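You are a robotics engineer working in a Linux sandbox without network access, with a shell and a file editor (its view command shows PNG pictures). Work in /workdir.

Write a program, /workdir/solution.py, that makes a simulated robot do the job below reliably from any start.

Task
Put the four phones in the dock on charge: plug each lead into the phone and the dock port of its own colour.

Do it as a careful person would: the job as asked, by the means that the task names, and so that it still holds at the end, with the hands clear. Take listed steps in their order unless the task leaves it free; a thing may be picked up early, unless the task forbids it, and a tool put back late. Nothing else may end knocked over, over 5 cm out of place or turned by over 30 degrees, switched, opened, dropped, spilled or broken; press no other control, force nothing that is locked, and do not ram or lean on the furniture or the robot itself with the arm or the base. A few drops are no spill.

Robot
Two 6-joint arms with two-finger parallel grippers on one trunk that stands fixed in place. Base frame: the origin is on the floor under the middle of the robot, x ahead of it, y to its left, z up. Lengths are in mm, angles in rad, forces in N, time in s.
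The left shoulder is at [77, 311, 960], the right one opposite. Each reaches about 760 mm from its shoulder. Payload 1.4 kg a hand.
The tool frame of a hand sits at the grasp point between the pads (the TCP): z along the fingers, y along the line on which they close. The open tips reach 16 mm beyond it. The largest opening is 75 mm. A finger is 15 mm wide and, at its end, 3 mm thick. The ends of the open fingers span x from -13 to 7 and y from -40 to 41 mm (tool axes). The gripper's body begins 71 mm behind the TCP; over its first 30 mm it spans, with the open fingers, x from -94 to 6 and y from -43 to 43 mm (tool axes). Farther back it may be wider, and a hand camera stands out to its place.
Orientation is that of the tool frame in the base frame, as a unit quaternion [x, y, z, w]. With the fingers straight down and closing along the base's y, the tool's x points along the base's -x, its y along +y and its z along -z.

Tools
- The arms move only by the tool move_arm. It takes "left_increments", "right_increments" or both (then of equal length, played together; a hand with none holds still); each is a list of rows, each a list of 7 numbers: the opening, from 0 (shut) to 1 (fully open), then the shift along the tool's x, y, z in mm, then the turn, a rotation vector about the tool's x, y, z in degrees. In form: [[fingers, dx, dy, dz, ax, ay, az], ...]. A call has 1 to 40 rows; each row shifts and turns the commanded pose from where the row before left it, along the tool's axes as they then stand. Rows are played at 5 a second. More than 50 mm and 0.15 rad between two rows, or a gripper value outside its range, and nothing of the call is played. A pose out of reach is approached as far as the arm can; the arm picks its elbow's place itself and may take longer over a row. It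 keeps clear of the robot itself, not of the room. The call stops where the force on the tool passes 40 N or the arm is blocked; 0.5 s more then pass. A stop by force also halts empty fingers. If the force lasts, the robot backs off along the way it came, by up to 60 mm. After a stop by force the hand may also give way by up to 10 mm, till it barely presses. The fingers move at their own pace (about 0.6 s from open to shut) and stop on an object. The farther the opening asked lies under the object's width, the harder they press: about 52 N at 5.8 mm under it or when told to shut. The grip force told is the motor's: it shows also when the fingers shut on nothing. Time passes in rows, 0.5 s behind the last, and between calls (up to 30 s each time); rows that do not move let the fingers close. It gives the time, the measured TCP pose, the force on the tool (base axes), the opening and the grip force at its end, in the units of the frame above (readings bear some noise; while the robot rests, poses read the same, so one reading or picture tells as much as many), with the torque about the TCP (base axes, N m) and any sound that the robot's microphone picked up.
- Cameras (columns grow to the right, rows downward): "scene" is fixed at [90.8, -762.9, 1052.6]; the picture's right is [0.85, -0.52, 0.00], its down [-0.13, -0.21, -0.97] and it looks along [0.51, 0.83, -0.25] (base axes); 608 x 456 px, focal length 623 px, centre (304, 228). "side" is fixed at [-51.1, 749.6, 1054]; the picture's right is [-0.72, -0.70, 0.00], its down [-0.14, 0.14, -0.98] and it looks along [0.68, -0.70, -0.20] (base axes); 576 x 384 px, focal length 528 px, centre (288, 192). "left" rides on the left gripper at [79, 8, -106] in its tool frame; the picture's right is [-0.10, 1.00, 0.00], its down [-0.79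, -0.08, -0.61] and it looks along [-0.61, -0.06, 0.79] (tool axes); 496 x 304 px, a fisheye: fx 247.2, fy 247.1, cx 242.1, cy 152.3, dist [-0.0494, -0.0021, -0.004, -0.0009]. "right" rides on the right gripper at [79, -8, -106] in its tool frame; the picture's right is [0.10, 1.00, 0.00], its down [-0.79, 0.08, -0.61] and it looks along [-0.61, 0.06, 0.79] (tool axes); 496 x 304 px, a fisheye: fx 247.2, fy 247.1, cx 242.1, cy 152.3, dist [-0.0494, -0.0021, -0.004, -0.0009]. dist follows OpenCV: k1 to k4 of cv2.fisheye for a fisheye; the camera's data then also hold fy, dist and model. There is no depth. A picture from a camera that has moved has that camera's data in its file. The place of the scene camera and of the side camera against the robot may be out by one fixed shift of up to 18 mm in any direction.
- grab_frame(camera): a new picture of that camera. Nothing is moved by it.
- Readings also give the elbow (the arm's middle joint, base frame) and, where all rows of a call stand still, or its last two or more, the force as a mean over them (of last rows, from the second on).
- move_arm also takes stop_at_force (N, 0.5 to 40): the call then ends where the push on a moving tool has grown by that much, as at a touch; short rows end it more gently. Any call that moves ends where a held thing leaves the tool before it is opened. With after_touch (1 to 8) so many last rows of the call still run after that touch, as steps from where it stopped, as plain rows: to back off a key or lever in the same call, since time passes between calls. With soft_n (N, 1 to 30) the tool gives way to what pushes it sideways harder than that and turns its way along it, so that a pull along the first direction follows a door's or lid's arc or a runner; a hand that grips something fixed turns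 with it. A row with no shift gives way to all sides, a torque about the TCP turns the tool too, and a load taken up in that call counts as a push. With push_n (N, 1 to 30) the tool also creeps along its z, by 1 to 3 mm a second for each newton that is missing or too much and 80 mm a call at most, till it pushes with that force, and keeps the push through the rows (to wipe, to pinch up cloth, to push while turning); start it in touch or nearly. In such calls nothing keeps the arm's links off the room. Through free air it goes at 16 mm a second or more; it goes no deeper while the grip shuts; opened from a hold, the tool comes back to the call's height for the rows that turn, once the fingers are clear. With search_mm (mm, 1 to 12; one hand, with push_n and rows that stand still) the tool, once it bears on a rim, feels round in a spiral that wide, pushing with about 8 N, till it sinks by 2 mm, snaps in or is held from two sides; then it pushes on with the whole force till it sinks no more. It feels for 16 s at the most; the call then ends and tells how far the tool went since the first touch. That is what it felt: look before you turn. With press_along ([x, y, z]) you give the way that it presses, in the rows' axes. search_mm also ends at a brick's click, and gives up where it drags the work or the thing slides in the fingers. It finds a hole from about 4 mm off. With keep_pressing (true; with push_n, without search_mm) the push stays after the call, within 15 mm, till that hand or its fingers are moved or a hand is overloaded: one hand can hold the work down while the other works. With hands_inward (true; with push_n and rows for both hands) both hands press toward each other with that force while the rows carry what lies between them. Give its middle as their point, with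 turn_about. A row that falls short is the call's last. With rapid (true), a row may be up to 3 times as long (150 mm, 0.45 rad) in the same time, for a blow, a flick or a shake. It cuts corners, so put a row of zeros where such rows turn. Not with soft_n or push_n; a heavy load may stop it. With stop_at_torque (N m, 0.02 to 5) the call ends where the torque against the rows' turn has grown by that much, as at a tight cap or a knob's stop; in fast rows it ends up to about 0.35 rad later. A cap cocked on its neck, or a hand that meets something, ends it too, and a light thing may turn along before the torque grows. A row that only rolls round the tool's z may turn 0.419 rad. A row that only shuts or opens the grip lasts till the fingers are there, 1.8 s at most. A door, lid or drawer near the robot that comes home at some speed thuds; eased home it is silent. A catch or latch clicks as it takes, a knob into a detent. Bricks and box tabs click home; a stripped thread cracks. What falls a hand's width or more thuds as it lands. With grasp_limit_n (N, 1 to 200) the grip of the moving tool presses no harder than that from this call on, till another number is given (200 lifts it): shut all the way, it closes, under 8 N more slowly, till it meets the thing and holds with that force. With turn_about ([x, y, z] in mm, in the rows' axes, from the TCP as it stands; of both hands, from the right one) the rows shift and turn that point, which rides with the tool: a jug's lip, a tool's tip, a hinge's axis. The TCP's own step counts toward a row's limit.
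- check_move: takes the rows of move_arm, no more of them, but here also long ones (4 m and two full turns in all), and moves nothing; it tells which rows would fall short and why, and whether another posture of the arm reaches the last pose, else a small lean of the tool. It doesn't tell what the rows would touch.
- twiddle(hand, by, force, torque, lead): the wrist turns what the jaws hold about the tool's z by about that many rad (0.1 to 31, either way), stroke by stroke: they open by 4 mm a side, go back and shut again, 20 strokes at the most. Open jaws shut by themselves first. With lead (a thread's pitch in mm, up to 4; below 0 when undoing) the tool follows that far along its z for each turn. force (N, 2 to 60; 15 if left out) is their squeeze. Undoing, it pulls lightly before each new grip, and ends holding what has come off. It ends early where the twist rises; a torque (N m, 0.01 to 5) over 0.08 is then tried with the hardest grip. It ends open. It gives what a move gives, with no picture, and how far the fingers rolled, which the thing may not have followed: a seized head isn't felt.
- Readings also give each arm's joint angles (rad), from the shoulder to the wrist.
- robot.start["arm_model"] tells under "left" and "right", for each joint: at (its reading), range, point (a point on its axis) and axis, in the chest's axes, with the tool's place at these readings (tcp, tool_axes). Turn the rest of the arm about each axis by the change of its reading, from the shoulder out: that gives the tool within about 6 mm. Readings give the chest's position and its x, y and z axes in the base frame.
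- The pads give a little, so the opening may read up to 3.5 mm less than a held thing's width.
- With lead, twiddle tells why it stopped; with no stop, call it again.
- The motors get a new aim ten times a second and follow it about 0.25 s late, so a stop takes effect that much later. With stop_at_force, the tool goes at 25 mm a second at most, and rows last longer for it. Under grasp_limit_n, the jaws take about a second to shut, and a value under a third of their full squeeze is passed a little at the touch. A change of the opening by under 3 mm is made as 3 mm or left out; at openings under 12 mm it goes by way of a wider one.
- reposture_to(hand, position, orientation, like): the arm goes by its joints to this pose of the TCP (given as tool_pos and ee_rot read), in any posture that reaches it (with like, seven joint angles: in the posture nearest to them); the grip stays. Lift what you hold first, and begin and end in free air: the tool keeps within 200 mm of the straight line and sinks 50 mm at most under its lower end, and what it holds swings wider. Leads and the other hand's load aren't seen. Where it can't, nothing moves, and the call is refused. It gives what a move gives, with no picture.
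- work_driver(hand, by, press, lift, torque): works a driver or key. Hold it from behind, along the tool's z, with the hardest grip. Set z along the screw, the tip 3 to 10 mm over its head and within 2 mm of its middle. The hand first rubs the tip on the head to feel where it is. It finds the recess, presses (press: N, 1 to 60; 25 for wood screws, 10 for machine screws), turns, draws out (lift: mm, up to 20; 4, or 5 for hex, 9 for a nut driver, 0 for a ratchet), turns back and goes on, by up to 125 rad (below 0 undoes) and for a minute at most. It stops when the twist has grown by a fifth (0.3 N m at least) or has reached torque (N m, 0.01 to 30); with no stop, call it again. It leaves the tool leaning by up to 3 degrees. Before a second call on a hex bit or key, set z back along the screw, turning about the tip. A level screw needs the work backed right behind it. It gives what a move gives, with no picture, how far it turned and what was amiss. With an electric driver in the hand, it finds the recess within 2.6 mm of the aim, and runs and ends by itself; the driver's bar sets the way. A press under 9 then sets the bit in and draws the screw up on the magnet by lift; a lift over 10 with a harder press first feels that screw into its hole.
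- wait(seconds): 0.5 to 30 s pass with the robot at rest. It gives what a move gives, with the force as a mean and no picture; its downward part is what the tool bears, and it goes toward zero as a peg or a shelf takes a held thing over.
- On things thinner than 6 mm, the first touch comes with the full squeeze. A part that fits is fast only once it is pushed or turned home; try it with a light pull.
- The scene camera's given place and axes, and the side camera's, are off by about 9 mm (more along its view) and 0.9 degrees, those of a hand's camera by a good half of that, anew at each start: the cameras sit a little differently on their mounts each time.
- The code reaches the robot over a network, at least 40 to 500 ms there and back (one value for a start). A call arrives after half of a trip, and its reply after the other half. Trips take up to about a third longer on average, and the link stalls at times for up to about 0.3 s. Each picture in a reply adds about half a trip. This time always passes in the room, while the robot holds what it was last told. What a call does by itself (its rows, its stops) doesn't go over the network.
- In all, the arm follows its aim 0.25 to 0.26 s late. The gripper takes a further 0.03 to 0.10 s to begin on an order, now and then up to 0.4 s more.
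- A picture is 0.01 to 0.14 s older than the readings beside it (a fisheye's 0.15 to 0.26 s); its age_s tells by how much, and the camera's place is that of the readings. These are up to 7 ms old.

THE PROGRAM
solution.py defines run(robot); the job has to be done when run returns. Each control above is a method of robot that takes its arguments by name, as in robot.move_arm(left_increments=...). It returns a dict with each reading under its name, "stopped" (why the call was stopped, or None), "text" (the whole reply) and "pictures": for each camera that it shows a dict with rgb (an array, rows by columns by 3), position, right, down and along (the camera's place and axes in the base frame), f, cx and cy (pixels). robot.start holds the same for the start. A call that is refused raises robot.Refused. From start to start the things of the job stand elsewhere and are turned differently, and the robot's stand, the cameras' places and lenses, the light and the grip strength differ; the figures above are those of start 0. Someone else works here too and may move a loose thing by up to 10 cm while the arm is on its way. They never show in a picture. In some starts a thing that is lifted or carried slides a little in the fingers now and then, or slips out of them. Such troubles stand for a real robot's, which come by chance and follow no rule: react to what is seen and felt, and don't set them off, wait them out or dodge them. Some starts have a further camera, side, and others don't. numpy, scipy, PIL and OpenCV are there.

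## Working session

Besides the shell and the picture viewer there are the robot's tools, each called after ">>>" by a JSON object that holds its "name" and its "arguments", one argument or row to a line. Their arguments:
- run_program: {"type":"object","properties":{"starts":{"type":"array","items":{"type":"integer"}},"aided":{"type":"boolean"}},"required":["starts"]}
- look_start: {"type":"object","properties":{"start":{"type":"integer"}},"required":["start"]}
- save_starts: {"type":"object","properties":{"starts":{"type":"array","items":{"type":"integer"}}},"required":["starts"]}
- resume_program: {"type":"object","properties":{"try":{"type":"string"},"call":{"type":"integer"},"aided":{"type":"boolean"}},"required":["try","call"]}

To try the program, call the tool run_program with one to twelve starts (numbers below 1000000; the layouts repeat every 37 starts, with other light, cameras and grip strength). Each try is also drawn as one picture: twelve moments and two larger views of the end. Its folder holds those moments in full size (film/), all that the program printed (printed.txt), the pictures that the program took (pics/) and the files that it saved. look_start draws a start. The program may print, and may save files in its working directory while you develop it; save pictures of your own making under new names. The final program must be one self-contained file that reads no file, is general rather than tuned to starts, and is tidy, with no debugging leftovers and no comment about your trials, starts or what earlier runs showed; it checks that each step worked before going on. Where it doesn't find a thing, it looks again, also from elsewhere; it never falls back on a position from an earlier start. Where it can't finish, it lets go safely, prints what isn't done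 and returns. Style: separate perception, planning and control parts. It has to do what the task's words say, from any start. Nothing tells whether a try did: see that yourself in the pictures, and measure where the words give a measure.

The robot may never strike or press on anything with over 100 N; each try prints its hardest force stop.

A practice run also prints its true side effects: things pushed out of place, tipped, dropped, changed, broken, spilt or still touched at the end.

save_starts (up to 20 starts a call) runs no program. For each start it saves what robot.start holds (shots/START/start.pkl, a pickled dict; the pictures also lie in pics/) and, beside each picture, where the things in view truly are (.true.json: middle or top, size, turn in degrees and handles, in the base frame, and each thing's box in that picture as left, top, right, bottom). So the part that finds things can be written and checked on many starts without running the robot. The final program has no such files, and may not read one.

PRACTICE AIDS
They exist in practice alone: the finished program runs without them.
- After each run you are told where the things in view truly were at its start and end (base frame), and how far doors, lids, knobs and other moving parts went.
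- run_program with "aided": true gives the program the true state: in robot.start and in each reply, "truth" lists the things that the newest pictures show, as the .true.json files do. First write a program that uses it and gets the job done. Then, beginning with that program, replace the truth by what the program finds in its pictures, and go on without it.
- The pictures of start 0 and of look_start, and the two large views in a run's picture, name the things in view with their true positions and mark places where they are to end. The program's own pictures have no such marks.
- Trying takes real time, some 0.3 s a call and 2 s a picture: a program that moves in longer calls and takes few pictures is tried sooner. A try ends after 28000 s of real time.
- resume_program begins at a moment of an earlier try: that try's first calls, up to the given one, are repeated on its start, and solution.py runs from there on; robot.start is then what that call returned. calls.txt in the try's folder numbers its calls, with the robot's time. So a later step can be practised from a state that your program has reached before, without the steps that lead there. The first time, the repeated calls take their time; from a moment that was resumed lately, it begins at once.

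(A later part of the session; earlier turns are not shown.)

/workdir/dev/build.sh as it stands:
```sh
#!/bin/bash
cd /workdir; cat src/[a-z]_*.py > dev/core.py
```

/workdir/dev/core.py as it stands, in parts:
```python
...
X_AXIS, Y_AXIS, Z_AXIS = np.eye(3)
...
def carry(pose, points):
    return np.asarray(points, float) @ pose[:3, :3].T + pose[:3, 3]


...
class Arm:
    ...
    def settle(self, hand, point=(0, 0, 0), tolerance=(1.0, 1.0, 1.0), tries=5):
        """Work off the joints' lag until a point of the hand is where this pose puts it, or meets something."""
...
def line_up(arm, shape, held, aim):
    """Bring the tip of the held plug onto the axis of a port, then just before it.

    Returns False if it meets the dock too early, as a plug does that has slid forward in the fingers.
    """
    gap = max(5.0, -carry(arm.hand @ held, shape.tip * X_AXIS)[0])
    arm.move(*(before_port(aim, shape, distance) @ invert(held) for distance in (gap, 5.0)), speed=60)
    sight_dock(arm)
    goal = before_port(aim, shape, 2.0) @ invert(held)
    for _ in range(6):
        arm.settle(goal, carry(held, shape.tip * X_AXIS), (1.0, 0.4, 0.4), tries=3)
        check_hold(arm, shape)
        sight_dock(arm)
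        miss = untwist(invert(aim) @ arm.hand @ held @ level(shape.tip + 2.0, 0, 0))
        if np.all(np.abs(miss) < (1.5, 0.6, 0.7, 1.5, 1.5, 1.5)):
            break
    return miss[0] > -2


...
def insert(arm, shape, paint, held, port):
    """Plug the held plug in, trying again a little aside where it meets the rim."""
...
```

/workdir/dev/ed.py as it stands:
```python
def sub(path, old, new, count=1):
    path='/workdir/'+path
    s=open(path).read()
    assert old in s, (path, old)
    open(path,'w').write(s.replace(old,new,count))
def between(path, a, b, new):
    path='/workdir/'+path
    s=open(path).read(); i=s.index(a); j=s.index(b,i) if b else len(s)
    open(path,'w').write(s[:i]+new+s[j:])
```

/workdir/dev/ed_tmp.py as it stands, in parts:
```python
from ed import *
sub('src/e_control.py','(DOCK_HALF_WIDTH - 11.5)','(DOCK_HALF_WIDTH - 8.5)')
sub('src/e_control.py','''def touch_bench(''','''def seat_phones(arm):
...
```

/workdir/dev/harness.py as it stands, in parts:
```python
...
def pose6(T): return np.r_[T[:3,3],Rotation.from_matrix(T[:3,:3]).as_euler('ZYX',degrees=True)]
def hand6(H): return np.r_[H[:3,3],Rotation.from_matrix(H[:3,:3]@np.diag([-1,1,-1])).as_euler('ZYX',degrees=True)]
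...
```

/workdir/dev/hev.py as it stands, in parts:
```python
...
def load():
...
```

View /workdir/v/a1.png

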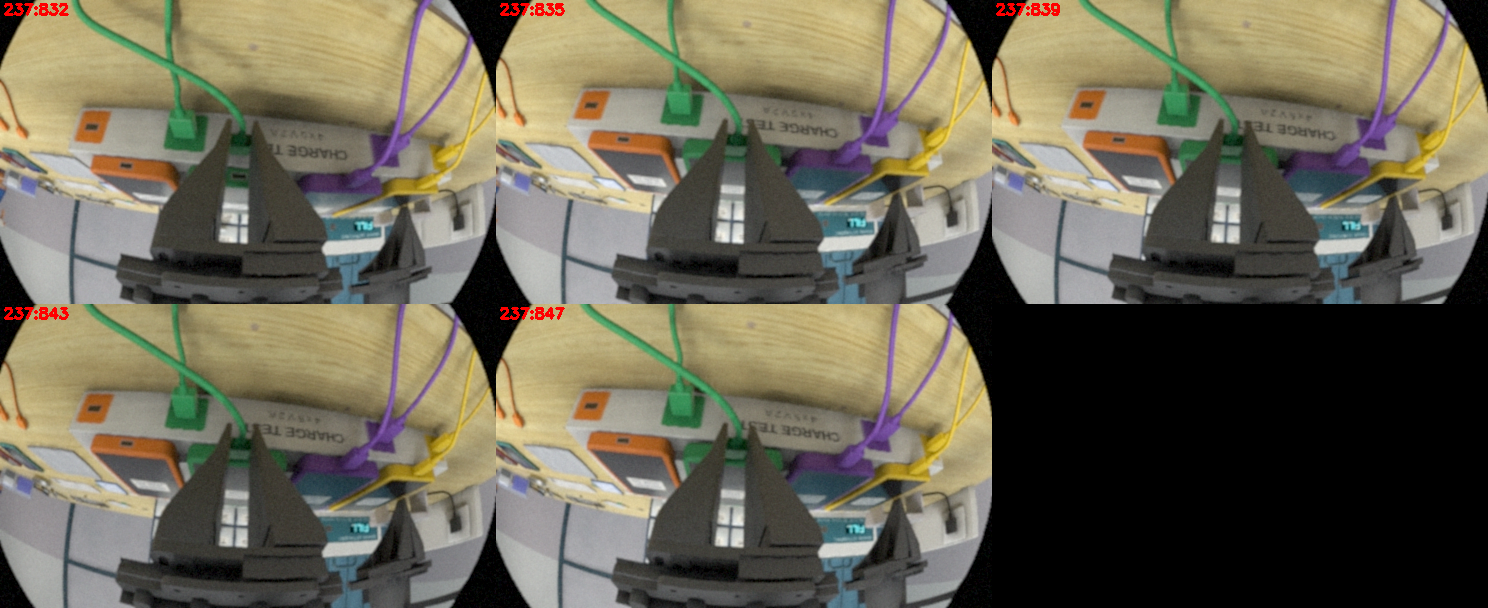

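```bash
cd /workdir; cat dev/res.sh; grep -n frozen runs/081_start237/out.txt | tail -8; sed -n 150,200p dev/harness.py; cd dev; python3 - <<'E'
import pickle,sys
sys.path.insert(0,'/workdir/dev')
from harness import *
for n in (832,835,839,843,847):
    d=pickle.load(open(f'../runs/081_start237/{n}_right.pkl','rb'))
    print(n,hand6(d['hand']).round(1),hand6(d['read']).round(1),d['width'],d['sighted'],pose6(d['dock']).round(1))
    T=d['truth']
    for k in ('slim green plug','green phone','charging dock','orange phone','purple phone'):
        if k in T: print('    ',k,T[k]['centre'],T[k].get('yaw'),T[k].get('tilt'))
E
```

```text
#!/bin/bash
# res.sh RUN CALL "python statement on job": write a solution.py that goes on from a frozen job
cat > /workdir/solution.py <<X
import sys; sys.path.insert(0,'/workdir/dev')
from harness import *
def run(robot):
    robot=Spy(robot); instrument()
    job=thaw('/workdir/runs/$1/job%03d.pkl'%$2,robot)['job']
    try:
        $3
    except Exception: P(traceback.format_exc())
    P('time',time.time()-robot.t0)
X
134:frozen job662 at call 662
156:frozen job726 at call 726
157:frozen job726 at call 726
177:frozen job787 at call 787
199:frozen job877 at call 877
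218:frozen job935 at call 935
219:frozen job935 at call 935
241:frozen job999 at call 999
832 [-37.3 -43.4  29.1  -0.2 -30.1  -0.4] [336.   43.1 753.5  -4.  -30.9   3.9] 11.8 True [365.4  72.5 717.    0.2   0.    0. ]
     slim green plug [355.0, 31.0, 757.0] -88.0 82
     green phone [445.0, 34.0, 771.0] -89.0 0
     charging dock [448.0, 76.0, 748.0] -89.0 0
     orange phone [446.0, -47.0, 771.0] -89.0 0
     purple phone [444.0, 116.0, 771.0] -89.0 0
835 [-36.1 -41.1  49.3   0.6 -28.4  -0.5] [338.4  44.3 773.3  -3.1 -29.4   3.3] 11.8 True [365.6  72.6 717.    0.2   0.    0. ]
     slim green plug [356.0, 34.0, 777.0] -88.0 81
     green phone [445.0, 34.0, 771.0] -89.0 0
     charging dock [448.0, 76.0, 748.0] -89.0 0
     orange phone [446.0, -47.0, 771.0] -89.0 0
     purple phone [444.0, 116.0, 771.0] -89.0 0
839 [-34.3 -42.4  47.5   1.4 -27.9  -0.8] [342.8  41.9 772.7  -2.7 -29.3   2.9] 11.8 True [365.8  72.5 717.3   0.1   0.    0. ]
     slim green plug [358.0, 33.0, 775.0] -87.0 79
     green phone [445.0, 34.0, 771.0] -89.0 0
     charging dock [448.0, 76.0, 748.0] -89.0 0
     orange phone [446.0, -47.0, 771.0] -89.0 0
     purple phone [444.0, 116.0, 771.0] -89.0 0
843 [-33.5 -42.6  47.5   1.2 -28.4  -0.6] [345.8  41.1 773.8  -3.3 -30.    3.1] 11.8 True [366.1  72.  717.9   0.1   0.    0. ]
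     slim green plug [359.0, 32.0, 775.0] -87.0 80
     green phone [445.0, 34.0, 771.0] -89.0 0
     charging dock [448.0, 76.0, 748.0] -89.0 0
     orange phone [446.0, -47.0, 771.0] -89.0 0
     purple phone [444.0, 116.0, 771.0] -89.0 0
847 [-33.1 -42.7  49.5   1.5 -27.9  -0.9] [348.7  39.6 776.1  -3.3 -29.8   2.7] 11.8 True [366.8  71.3 718.2  -0.    0.    0. ]
     slim green plug [359.0, 33.0, 777.0] -88.0 78
     green phone [445.0, 34.0, 772.0] -89.0 1
     charging dock [448.0, 76.0, 748.0] -89.0 0
     orange phone [446.0, -47.0, 771.0] -89.0 0
     purple phone [444.0, 116.0, 771.0] -89.0 0
```

```bash
cd /workdir; cp -r src bak/src_081; python3 - <<'E'
import sys; sys.path.insert(0,'/workdir/dev')
from ed import sub
sub('src/e_control.py','''    for _ in range(6):
        arm.settle(goal, carry(held, shape.tip * X_AXIS), (1.0, 0.4, 0.4), tries=3)''','''    for turn in range(6):
        arm.settle(goal, carry(held, shape.tip * X_AXIS), (1.0, 0.4, 0.4), tries=3)''')
sub('src/e_control.py','''        if np.all(np.abs(miss) < (1.5, 0.6, 0.7, 1.5, 1.5, 1.5)):
            break''','''        if np.all(np.abs(miss) < (1.5, 0.6, 0.7, 1.5, 1.5, 1.5)) or (turn >= 2 and miss[0] <= -2):
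            break''')
E
bash dev/build.sh; python3 -m pyflakes dev/core.py 2>&1 | head; awk 'length>135' dev/core.py | wc -l; awk '{print length}' dev/core.py | sort -n | tail -3
python3 - <<'E'
import ast,re,collections
s=open('/workdir/dev/core.py').read()
t=ast.parse(s)
names=collections.Counter(re.findall(r'[A-Za-z_][A-Za-z_0-9]*',s))
for n in ast.walk(t):
    if isinstance(n,(ast.FunctionDef,ast.ClassDef)) and names[n.name]<2: print('unused def',n.name)
for n in t.body:
    if isinstance(n,ast.Assign):
        for x in ast.walk(n.targets[0]):
            if isinstance(x,ast.Name) and names[x.id]<2: print('unused const',x.id)
    if isinstance(n,(ast.Import,ast.ImportFrom)):
        for a in n.names:
            if names[(a.asname or a.name).split('.')[0]]<2: print('unused import',a.name)
for f in ast.walk(t):
    if isinstance(f,ast.FunctionDef):
        loads={x.id for x in ast.walk(f) if isinstance(x,ast.Name) and isinstance(x.ctx,ast.Load)}
        stores={x.id for x in ast.walk(f) if isinstance(x,ast.Name) and isinstance(x.ctx,ast.Store)}|{a.arg for a in f.args.args}
        u=stores-loads-{'_','self'}
        if u: print(f.name,u)
E
grep -n "open(\|pickle\|truth\|sleep" dev/core.py
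```

```text
python3.13: No module named pyflakes
4
141
141
142
unused import least_squares
```

```bash
cd /workdir; cat src/a_head.py src/c_model.py
```

```text
"""Put the four phones in the dock on charge.

Each lead goes with its wide plug into the dock port of its colour and with its slim plug
into the phone of its colour. All fine work is guided by the hand cameras.

Lengths are in mm, forces in N and turns in degrees (joint angles in rad). Unless said
otherwise, poses are in the dock frame: its origin lies on the bench under the middle of the
dock's front, x points into the dock, y to the left and z up.
"""
import contextlib
import copy
import functools
import itertools
import re
from collections import namedtuple

import cv2
import numpy as np
from scipy.ndimage import gaussian_filter1d, maximum_filter
from scipy.optimize import least_squares
from scipy.spatial.transform import Rotation

# ======================================================================================
# Shapes of the things and of the hand
# ======================================================================================

# The body of a plug and the length of its metal tip.
PlugShape = namedtuple("PlugShape", "name length width height tip")
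WIDE = PlugShape("wide", 26.0, 16.0, 9.0, 9.0)
SLIM = PlugShape("slim", 23.0, 13.0, 8.0, 7.0)
PLUG_ROUNDING = 1.0
# A lead lies in a U: at these distances behind a plug its cord bulges out by so much.
CORD_BULGE = (60, 120, 145), (0, 6, 3)

COLOURS = ("yellow", "purple", "green", "orange")
BENCH_HEIGHT = 720.0
DOCK_DEPTH, DOCK_HALF_WIDTH, DOCK_TOP = 144.0, 185.0, 58.0
# Lowest and highest corners of the dock's body and of the phones on it.
DOCK_BOXES = [((0, -DOCK_HALF_WIDTH, 0), (DOCK_DEPTH, DOCK_HALF_WIDTH, 44)), ((0, -170, 0), (DOCK_DEPTH, 170, DOCK_TOP))]
RAILS_Y, RAIL_TOP = (164.0, 82.0, 0.0, -82.0, -164.0), 54.0
DOCK_PORTS_Y, DOCK_PORT_Z = (164.0, 82.0, -82.0, -164.0), 22.0
PHONE_PORTS_Y, PHONE_PORT_Z = (123.0, 41.0, -41.0, -123.0), 51.0

FULL_OPENING = 75.0
# The corner of the fingertips on the camera's side, in the tool frame. A "hand pose" has its
# origin there and the tool's axes.
TIP_CORNER = np.array([7.0, 0.0, 16.0])
# Sections of a finger in the hand frame: z, x of its far edge, thickness.
FINGER_SECTIONS = np.array([[0, -11, 3], [-16, -23, 6], [-36, -42, 17], [-56, -67, 29], [-74, -101, 38]], float)

X_AXIS, Y_AXIS, Z_AXIS = np.eye(3)


class Trouble(Exception):
    """A step did not work out."""


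# ======================================================================================
# Geometry
# ======================================================================================

def frame(rotation=None, origin=(0.0, 0.0, 0.0)):
    pose = np.eye(4)
    if rotation is not None:
        pose[:3, :3] = rotation
    pose[:3, 3] = origin
    return pose


def invert(pose):
    return frame(pose[:3, :3].T, -pose[:3, :3].T @ pose[:3, 3])


def carry(pose, points):
    return np.asarray(points, float) @ pose[:3, :3].T + pose[:3, 3]


def twist(vector):
    """The pose of a shift and a rotation vector."""
    return frame(cv2.Rodrigues(np.radians(np.asarray(vector[3:], float)))[0], vector[:3])


def untwist(pose):
    return np.r_[pose[:3, 3], Rotation.from_matrix(pose[:3, :3]).as_rotvec(degrees=True)]


def level(x, y, z, yaw=0.0):
    return twist([x, y, z, 0, 0, yaw])


def shifted(pose, by):
    return frame(pose[:3, :3], pose[:3, 3] + by)


def apart(pose, other):
    return float(np.linalg.norm(pose[:3, 3] - other[:3, 3]))


def moved(before, after, point):
    """How a point of a thing has shifted from one pose of the thing to another, along its former axes."""
    return carry(invert(before) @ after, point) - point


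def heading(pose):
    """The yaw of a plug or of a hand, read from its y axis."""
    return float(np.degrees(np.arctan2(-pose[0, 1], pose[1, 1])))


def bearing(start, end):
    """The yaw of the way from one point to another."""
    return float(np.degrees(np.arctan2(end[1] - start[1], end[0] - start[0])))


def at_height(pose, height):
    return shifted(pose, (0, 0, height - pose[2, 3]))


def flat(pose, height=0.0):
    """A level pose with the place and the heading of this one."""
    return level(*pose[:2, 3], height, heading(pose))


def hand_at(site, tilt, roll=0.0):
    """Fingers down at a level site, leaning back by tilt so that the camera looks along its x."""
    return site @ twist([0, 0, 0, roll, 0, 0]) @ twist([0, 0, 0, 0, 180 - tilt, 0])


def hand_pose(point, yaw, tilt):
    return hand_at(level(*point, yaw), tilt)


def unit(vectors):
    return vectors / (np.linalg.norm(vectors, axis=-1, keepdims=True) + 1e-9)


def rotation_of(columns):
    u, _, vt = np.linalg.svd(np.array(columns, float).T)
    return u @ vt


def in_sight(points, eye, boxes):
    """Which points can be seen from eye past the boxes."""
    seen = np.ones(points.shape[:-1], bool)
    for low, high in boxes:
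        near, far = ((np.asarray(corner) + margin - eye) / (points - eye + 1e-9) for corner, margin in ((low, -2), (high, 2)))
        seen &= np.minimum(near, far).max(axis=-1) > np.minimum(1, np.maximum(near, far).min(axis=-1))
    return seen


def port_pose(slot, shape):
    """The pose of a plug that is home in its port."""
    if shape is WIDE:
        return level(0, DOCK_PORTS_Y[slot], DOCK_PORT_Z)
    return level(0, PHONE_PORTS_Y[slot], PHONE_PORT_Z)


# ======================================================================================
# Models of an arm and of the dock
# ======================================================================================

class Chain:
    """An arm's kinematics as its motors read them: joint angles to hand pose in the base frame."""

    JOINTS = [0, 1, 3, 4, 5, 6]
    STIFFNESS = np.array([280.0, 300.0, 300.0, 15.0, 11.0, 10.0]) * 1000  # N mm / rad

    def __init__(self, start, side):
        model = start["arm_model"][side]
        chest = np.array(start["chest position"])
        self.rest = np.array(model["at"])[self.JOINTS]
        self.limits = np.array(model["range"])[self.JOINTS]
        self.points = np.array(model["point"])[self.JOINTS] + chest
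        self.axes = unit(np.array(model["axis"])[self.JOINTS])
        self.hand = frame(rotation_of(model["tool_axes"]), model["tcp"] + chest) @ frame(origin=TIP_CORNER)

    def forward(self, angles):
        """The hand pose and its Jacobian."""
        pose, points, axes = np.eye(4), [], []
        for point, axis, angle in zip(self.points, self.axes, angles - self.rest):
            points.append(carry(pose, point))
            axes.append(pose[:3, :3] @ axis)
            turn = cv2.Rodrigues(axis * angle)[0]
            pose = pose @ frame(turn, point - turn @ point)
        pose = pose @ self.hand
        return pose, np.c_[np.cross(axes, pose[:3, 3] - points), axes].T

    def inverse(self, target, angles, offsets=0.0):
        """The joint angles for a hand pose, found from angles near them, and by how much they miss it."""
        lever = np.repeat([1.0, 200.0], 3)
        for _ in range(30):
            pose, jacobian = self.forward(angles + offsets)
            turn = cv2.Rodrigues(target[:3, :3] @ pose[:3, :3].T)[0].ravel()
            miss = np.r_[target[:3, 3] - pose[:3, 3], turn] * lever
            if np.linalg.norm(miss) < 0.003:
                break
            jacobian *= lever[:, None]
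            step = np.linalg.solve(jacobian.T @ jacobian + 4 * np.eye(6), jacobian.T @ miss)
            angles = np.clip(angles + step * min(1.0, 0.4 / np.abs(step).max()), *self.limits.T)
        return angles, np.linalg.norm(miss)


class Calibration:
    """Where the hand truly is against the dock, given the joint readings: a Kalman filter.

    Its state is the dock's place and yaw in the base frame, the offsets of the joints, the
    offset of the hand, and a passing offset of the hand that fades as the arm moves on.
    """

    DOCK, JOINTS, HAND, PASSING = slice(0, 4), slice(4, 10), slice(10, 16), slice(16, 22)
    PASSING_SPREAD = np.repeat([1.5, 0.6], 3)

    def __init__(self, chain, dock):
        self.chain = chain
        self.state = np.r_[dock[:3, 3], heading(dock), np.zeros(18)]
        spread = np.r_[30, 30, 10, 8, 1.5, 1.5, 1.5, 4, 4, 4, 3, 3, 3, 1, 1, 1, self.PASSING_SPREAD]
        self.covariance = np.diag(spread ** 2.0)

    @property
    def dock(self):
        return level(*self.state[self.DOCK])

    def hand(self, angles, state=None):
        state = self.state if state is None else state
        arm = self.chain.forward(angles + np.radians(state[self.JOINTS]))[0]
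        return invert(level(*state[self.DOCK])) @ arm @ twist(state[self.HAND] + state[self.PASSING])

    def angles(self, hand, near):
        """The readings at which the hand has this pose, and by how much they miss it."""
        target = self.dock @ hand @ invert(twist(self.state[self.HAND] + self.state[self.PASSING]))
        return self.chain.inverse(target, near, np.radians(self.state[self.JOINTS]))

    def slopes(self, angles):
        back = invert(self.hand(angles))
        return np.stack([untwist(back @ self.hand(angles, self.state + 0.01 * step)) / 0.01
                         for step in np.eye(len(self.state))], axis=1)

    def doubt(self, angles):
        """The covariance of the hand's pose, in its own axes."""
        slopes = self.slopes(angles)
        return slopes @ self.covariance @ slopes.T

    def travel(self, distance):
        fading = np.ones(len(self.state))
        fading[self.PASSING] = np.exp(-distance / 200)
        self.state *= fading
        self.covariance *= np.outer(fading, fading)
        self.covariance[self.PASSING, self.PASSING] += np.diag((1 - fading[self.PASSING] ** 2) * self.PASSING_SPREAD ** 2)

    def loosen(self, play):
        """Allow for the hand to have given way by about this much, unseen by the motors."""
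        self.covariance[self.PASSING, self.PASSING] += np.diag(np.repeat([play, play / 3], 3) ** 2)

    def loosen_dock(self, play):
        """Allow for the dock to have slid by about this much."""
        self.covariance[self.DOCK, self.DOCK] += np.diag([play, play, 0, play / 3]) ** 2

    def shift_dock(self, by):
        """Allow for the dock to have been pushed about this far, along its own axes."""
        self.state[:3] = carry(self.dock, by)
        self.loosen_dock(4.0)

    def absorb(self, angles, hand, information):
        """Take in a measured pose of the hand, with the information in it (in the hand's axes)."""
        before = self.state.copy()
        for _ in range(2):
            slopes = self.slopes(angles)
            surprise = untwist(invert(self.hand(angles)) @ hand) + slopes @ (self.state - before)
            shared = self.covariance @ slopes.T
            gain = shared @ np.linalg.solve(np.eye(6) + information @ slopes @ shared, information)
            self.state = before + gain @ surprise
        self.covariance -= gain @ shared.T
        self.covariance = (self.covariance + self.covariance.T) / 2


class Dock:
    """What both arms know of the dock: its slots' colours, the ports that may hold a plug, and
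    those whose plug has been pressed home."""

    def __init__(self):
        self.paints = None
        self.occupied, self.latched = set(), set()
        self.snaps, self.popped = 0, False

    def hear(self, reply):
        """A plug snaps when it goes home and pops when it is pulled out."""
        words = re.findall("[a-z]+", reply["text"])
        self.snaps += "snap" in words
        if "pop" in words:
            self.latched.clear()
            self.popped = True

    def plug_boxes(self, cord=10, but=None):
        """The room that the plugged plugs take, with so much of their cords."""
        boxes = []
        for slot, shape in self.occupied - {but}:
            port, half = port_pose(slot, shape)[:3, 3], np.array([0, shape.width, shape.height]) / 2
            boxes.append((port - half - (shape.length + cord) * X_AXIS, port + half))
        return boxes

    def boxes(self):
        return DOCK_BOXES + self.plug_boxes()
```

```bash
cd /workdir; sed -i '/^from scipy.optimize import least_squares$/d' src/a_head.py; bash dev/build.sh; awk 'length>135 {print FILENAME": "FNR": "$0}' dev/core.py; cp dev/core.py solution.py; python3 -c "import solution; print('ok')"
```

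```text
dev/core.py: 1132:     return [hand_pose((x, port_y + sign * y, z), 0, tilt) for x, y, z, tilt in ((-10, 0, 115, -15), (-10, 30, 115, -5), (-20, -20, 130, -15))]
dev/core.py: 1187:     hanging_ways = (laying + [level(*stop[:2, 3], max(stop[2, 3], DRAG_HEIGHTS[-1]), -side * 30), stop] for stop in stops.values() if laying)
dev/core.py: 1210:         poses += [hand_pose((x, y, RAIL_TOP), turn, tilt) for x, turn, tilt in ((70, 0, 10), (70, yaw, 22), (50, yaw, 35), (40, yaw, 45))]
dev/core.py: 1354:         return (hand for bend in (EASY_ELBOW_BEND, LEAST_ELBOW_BEND) for hand in hands if self.can_reach(*route(self.hand, hand), bend=bend))
ok
```

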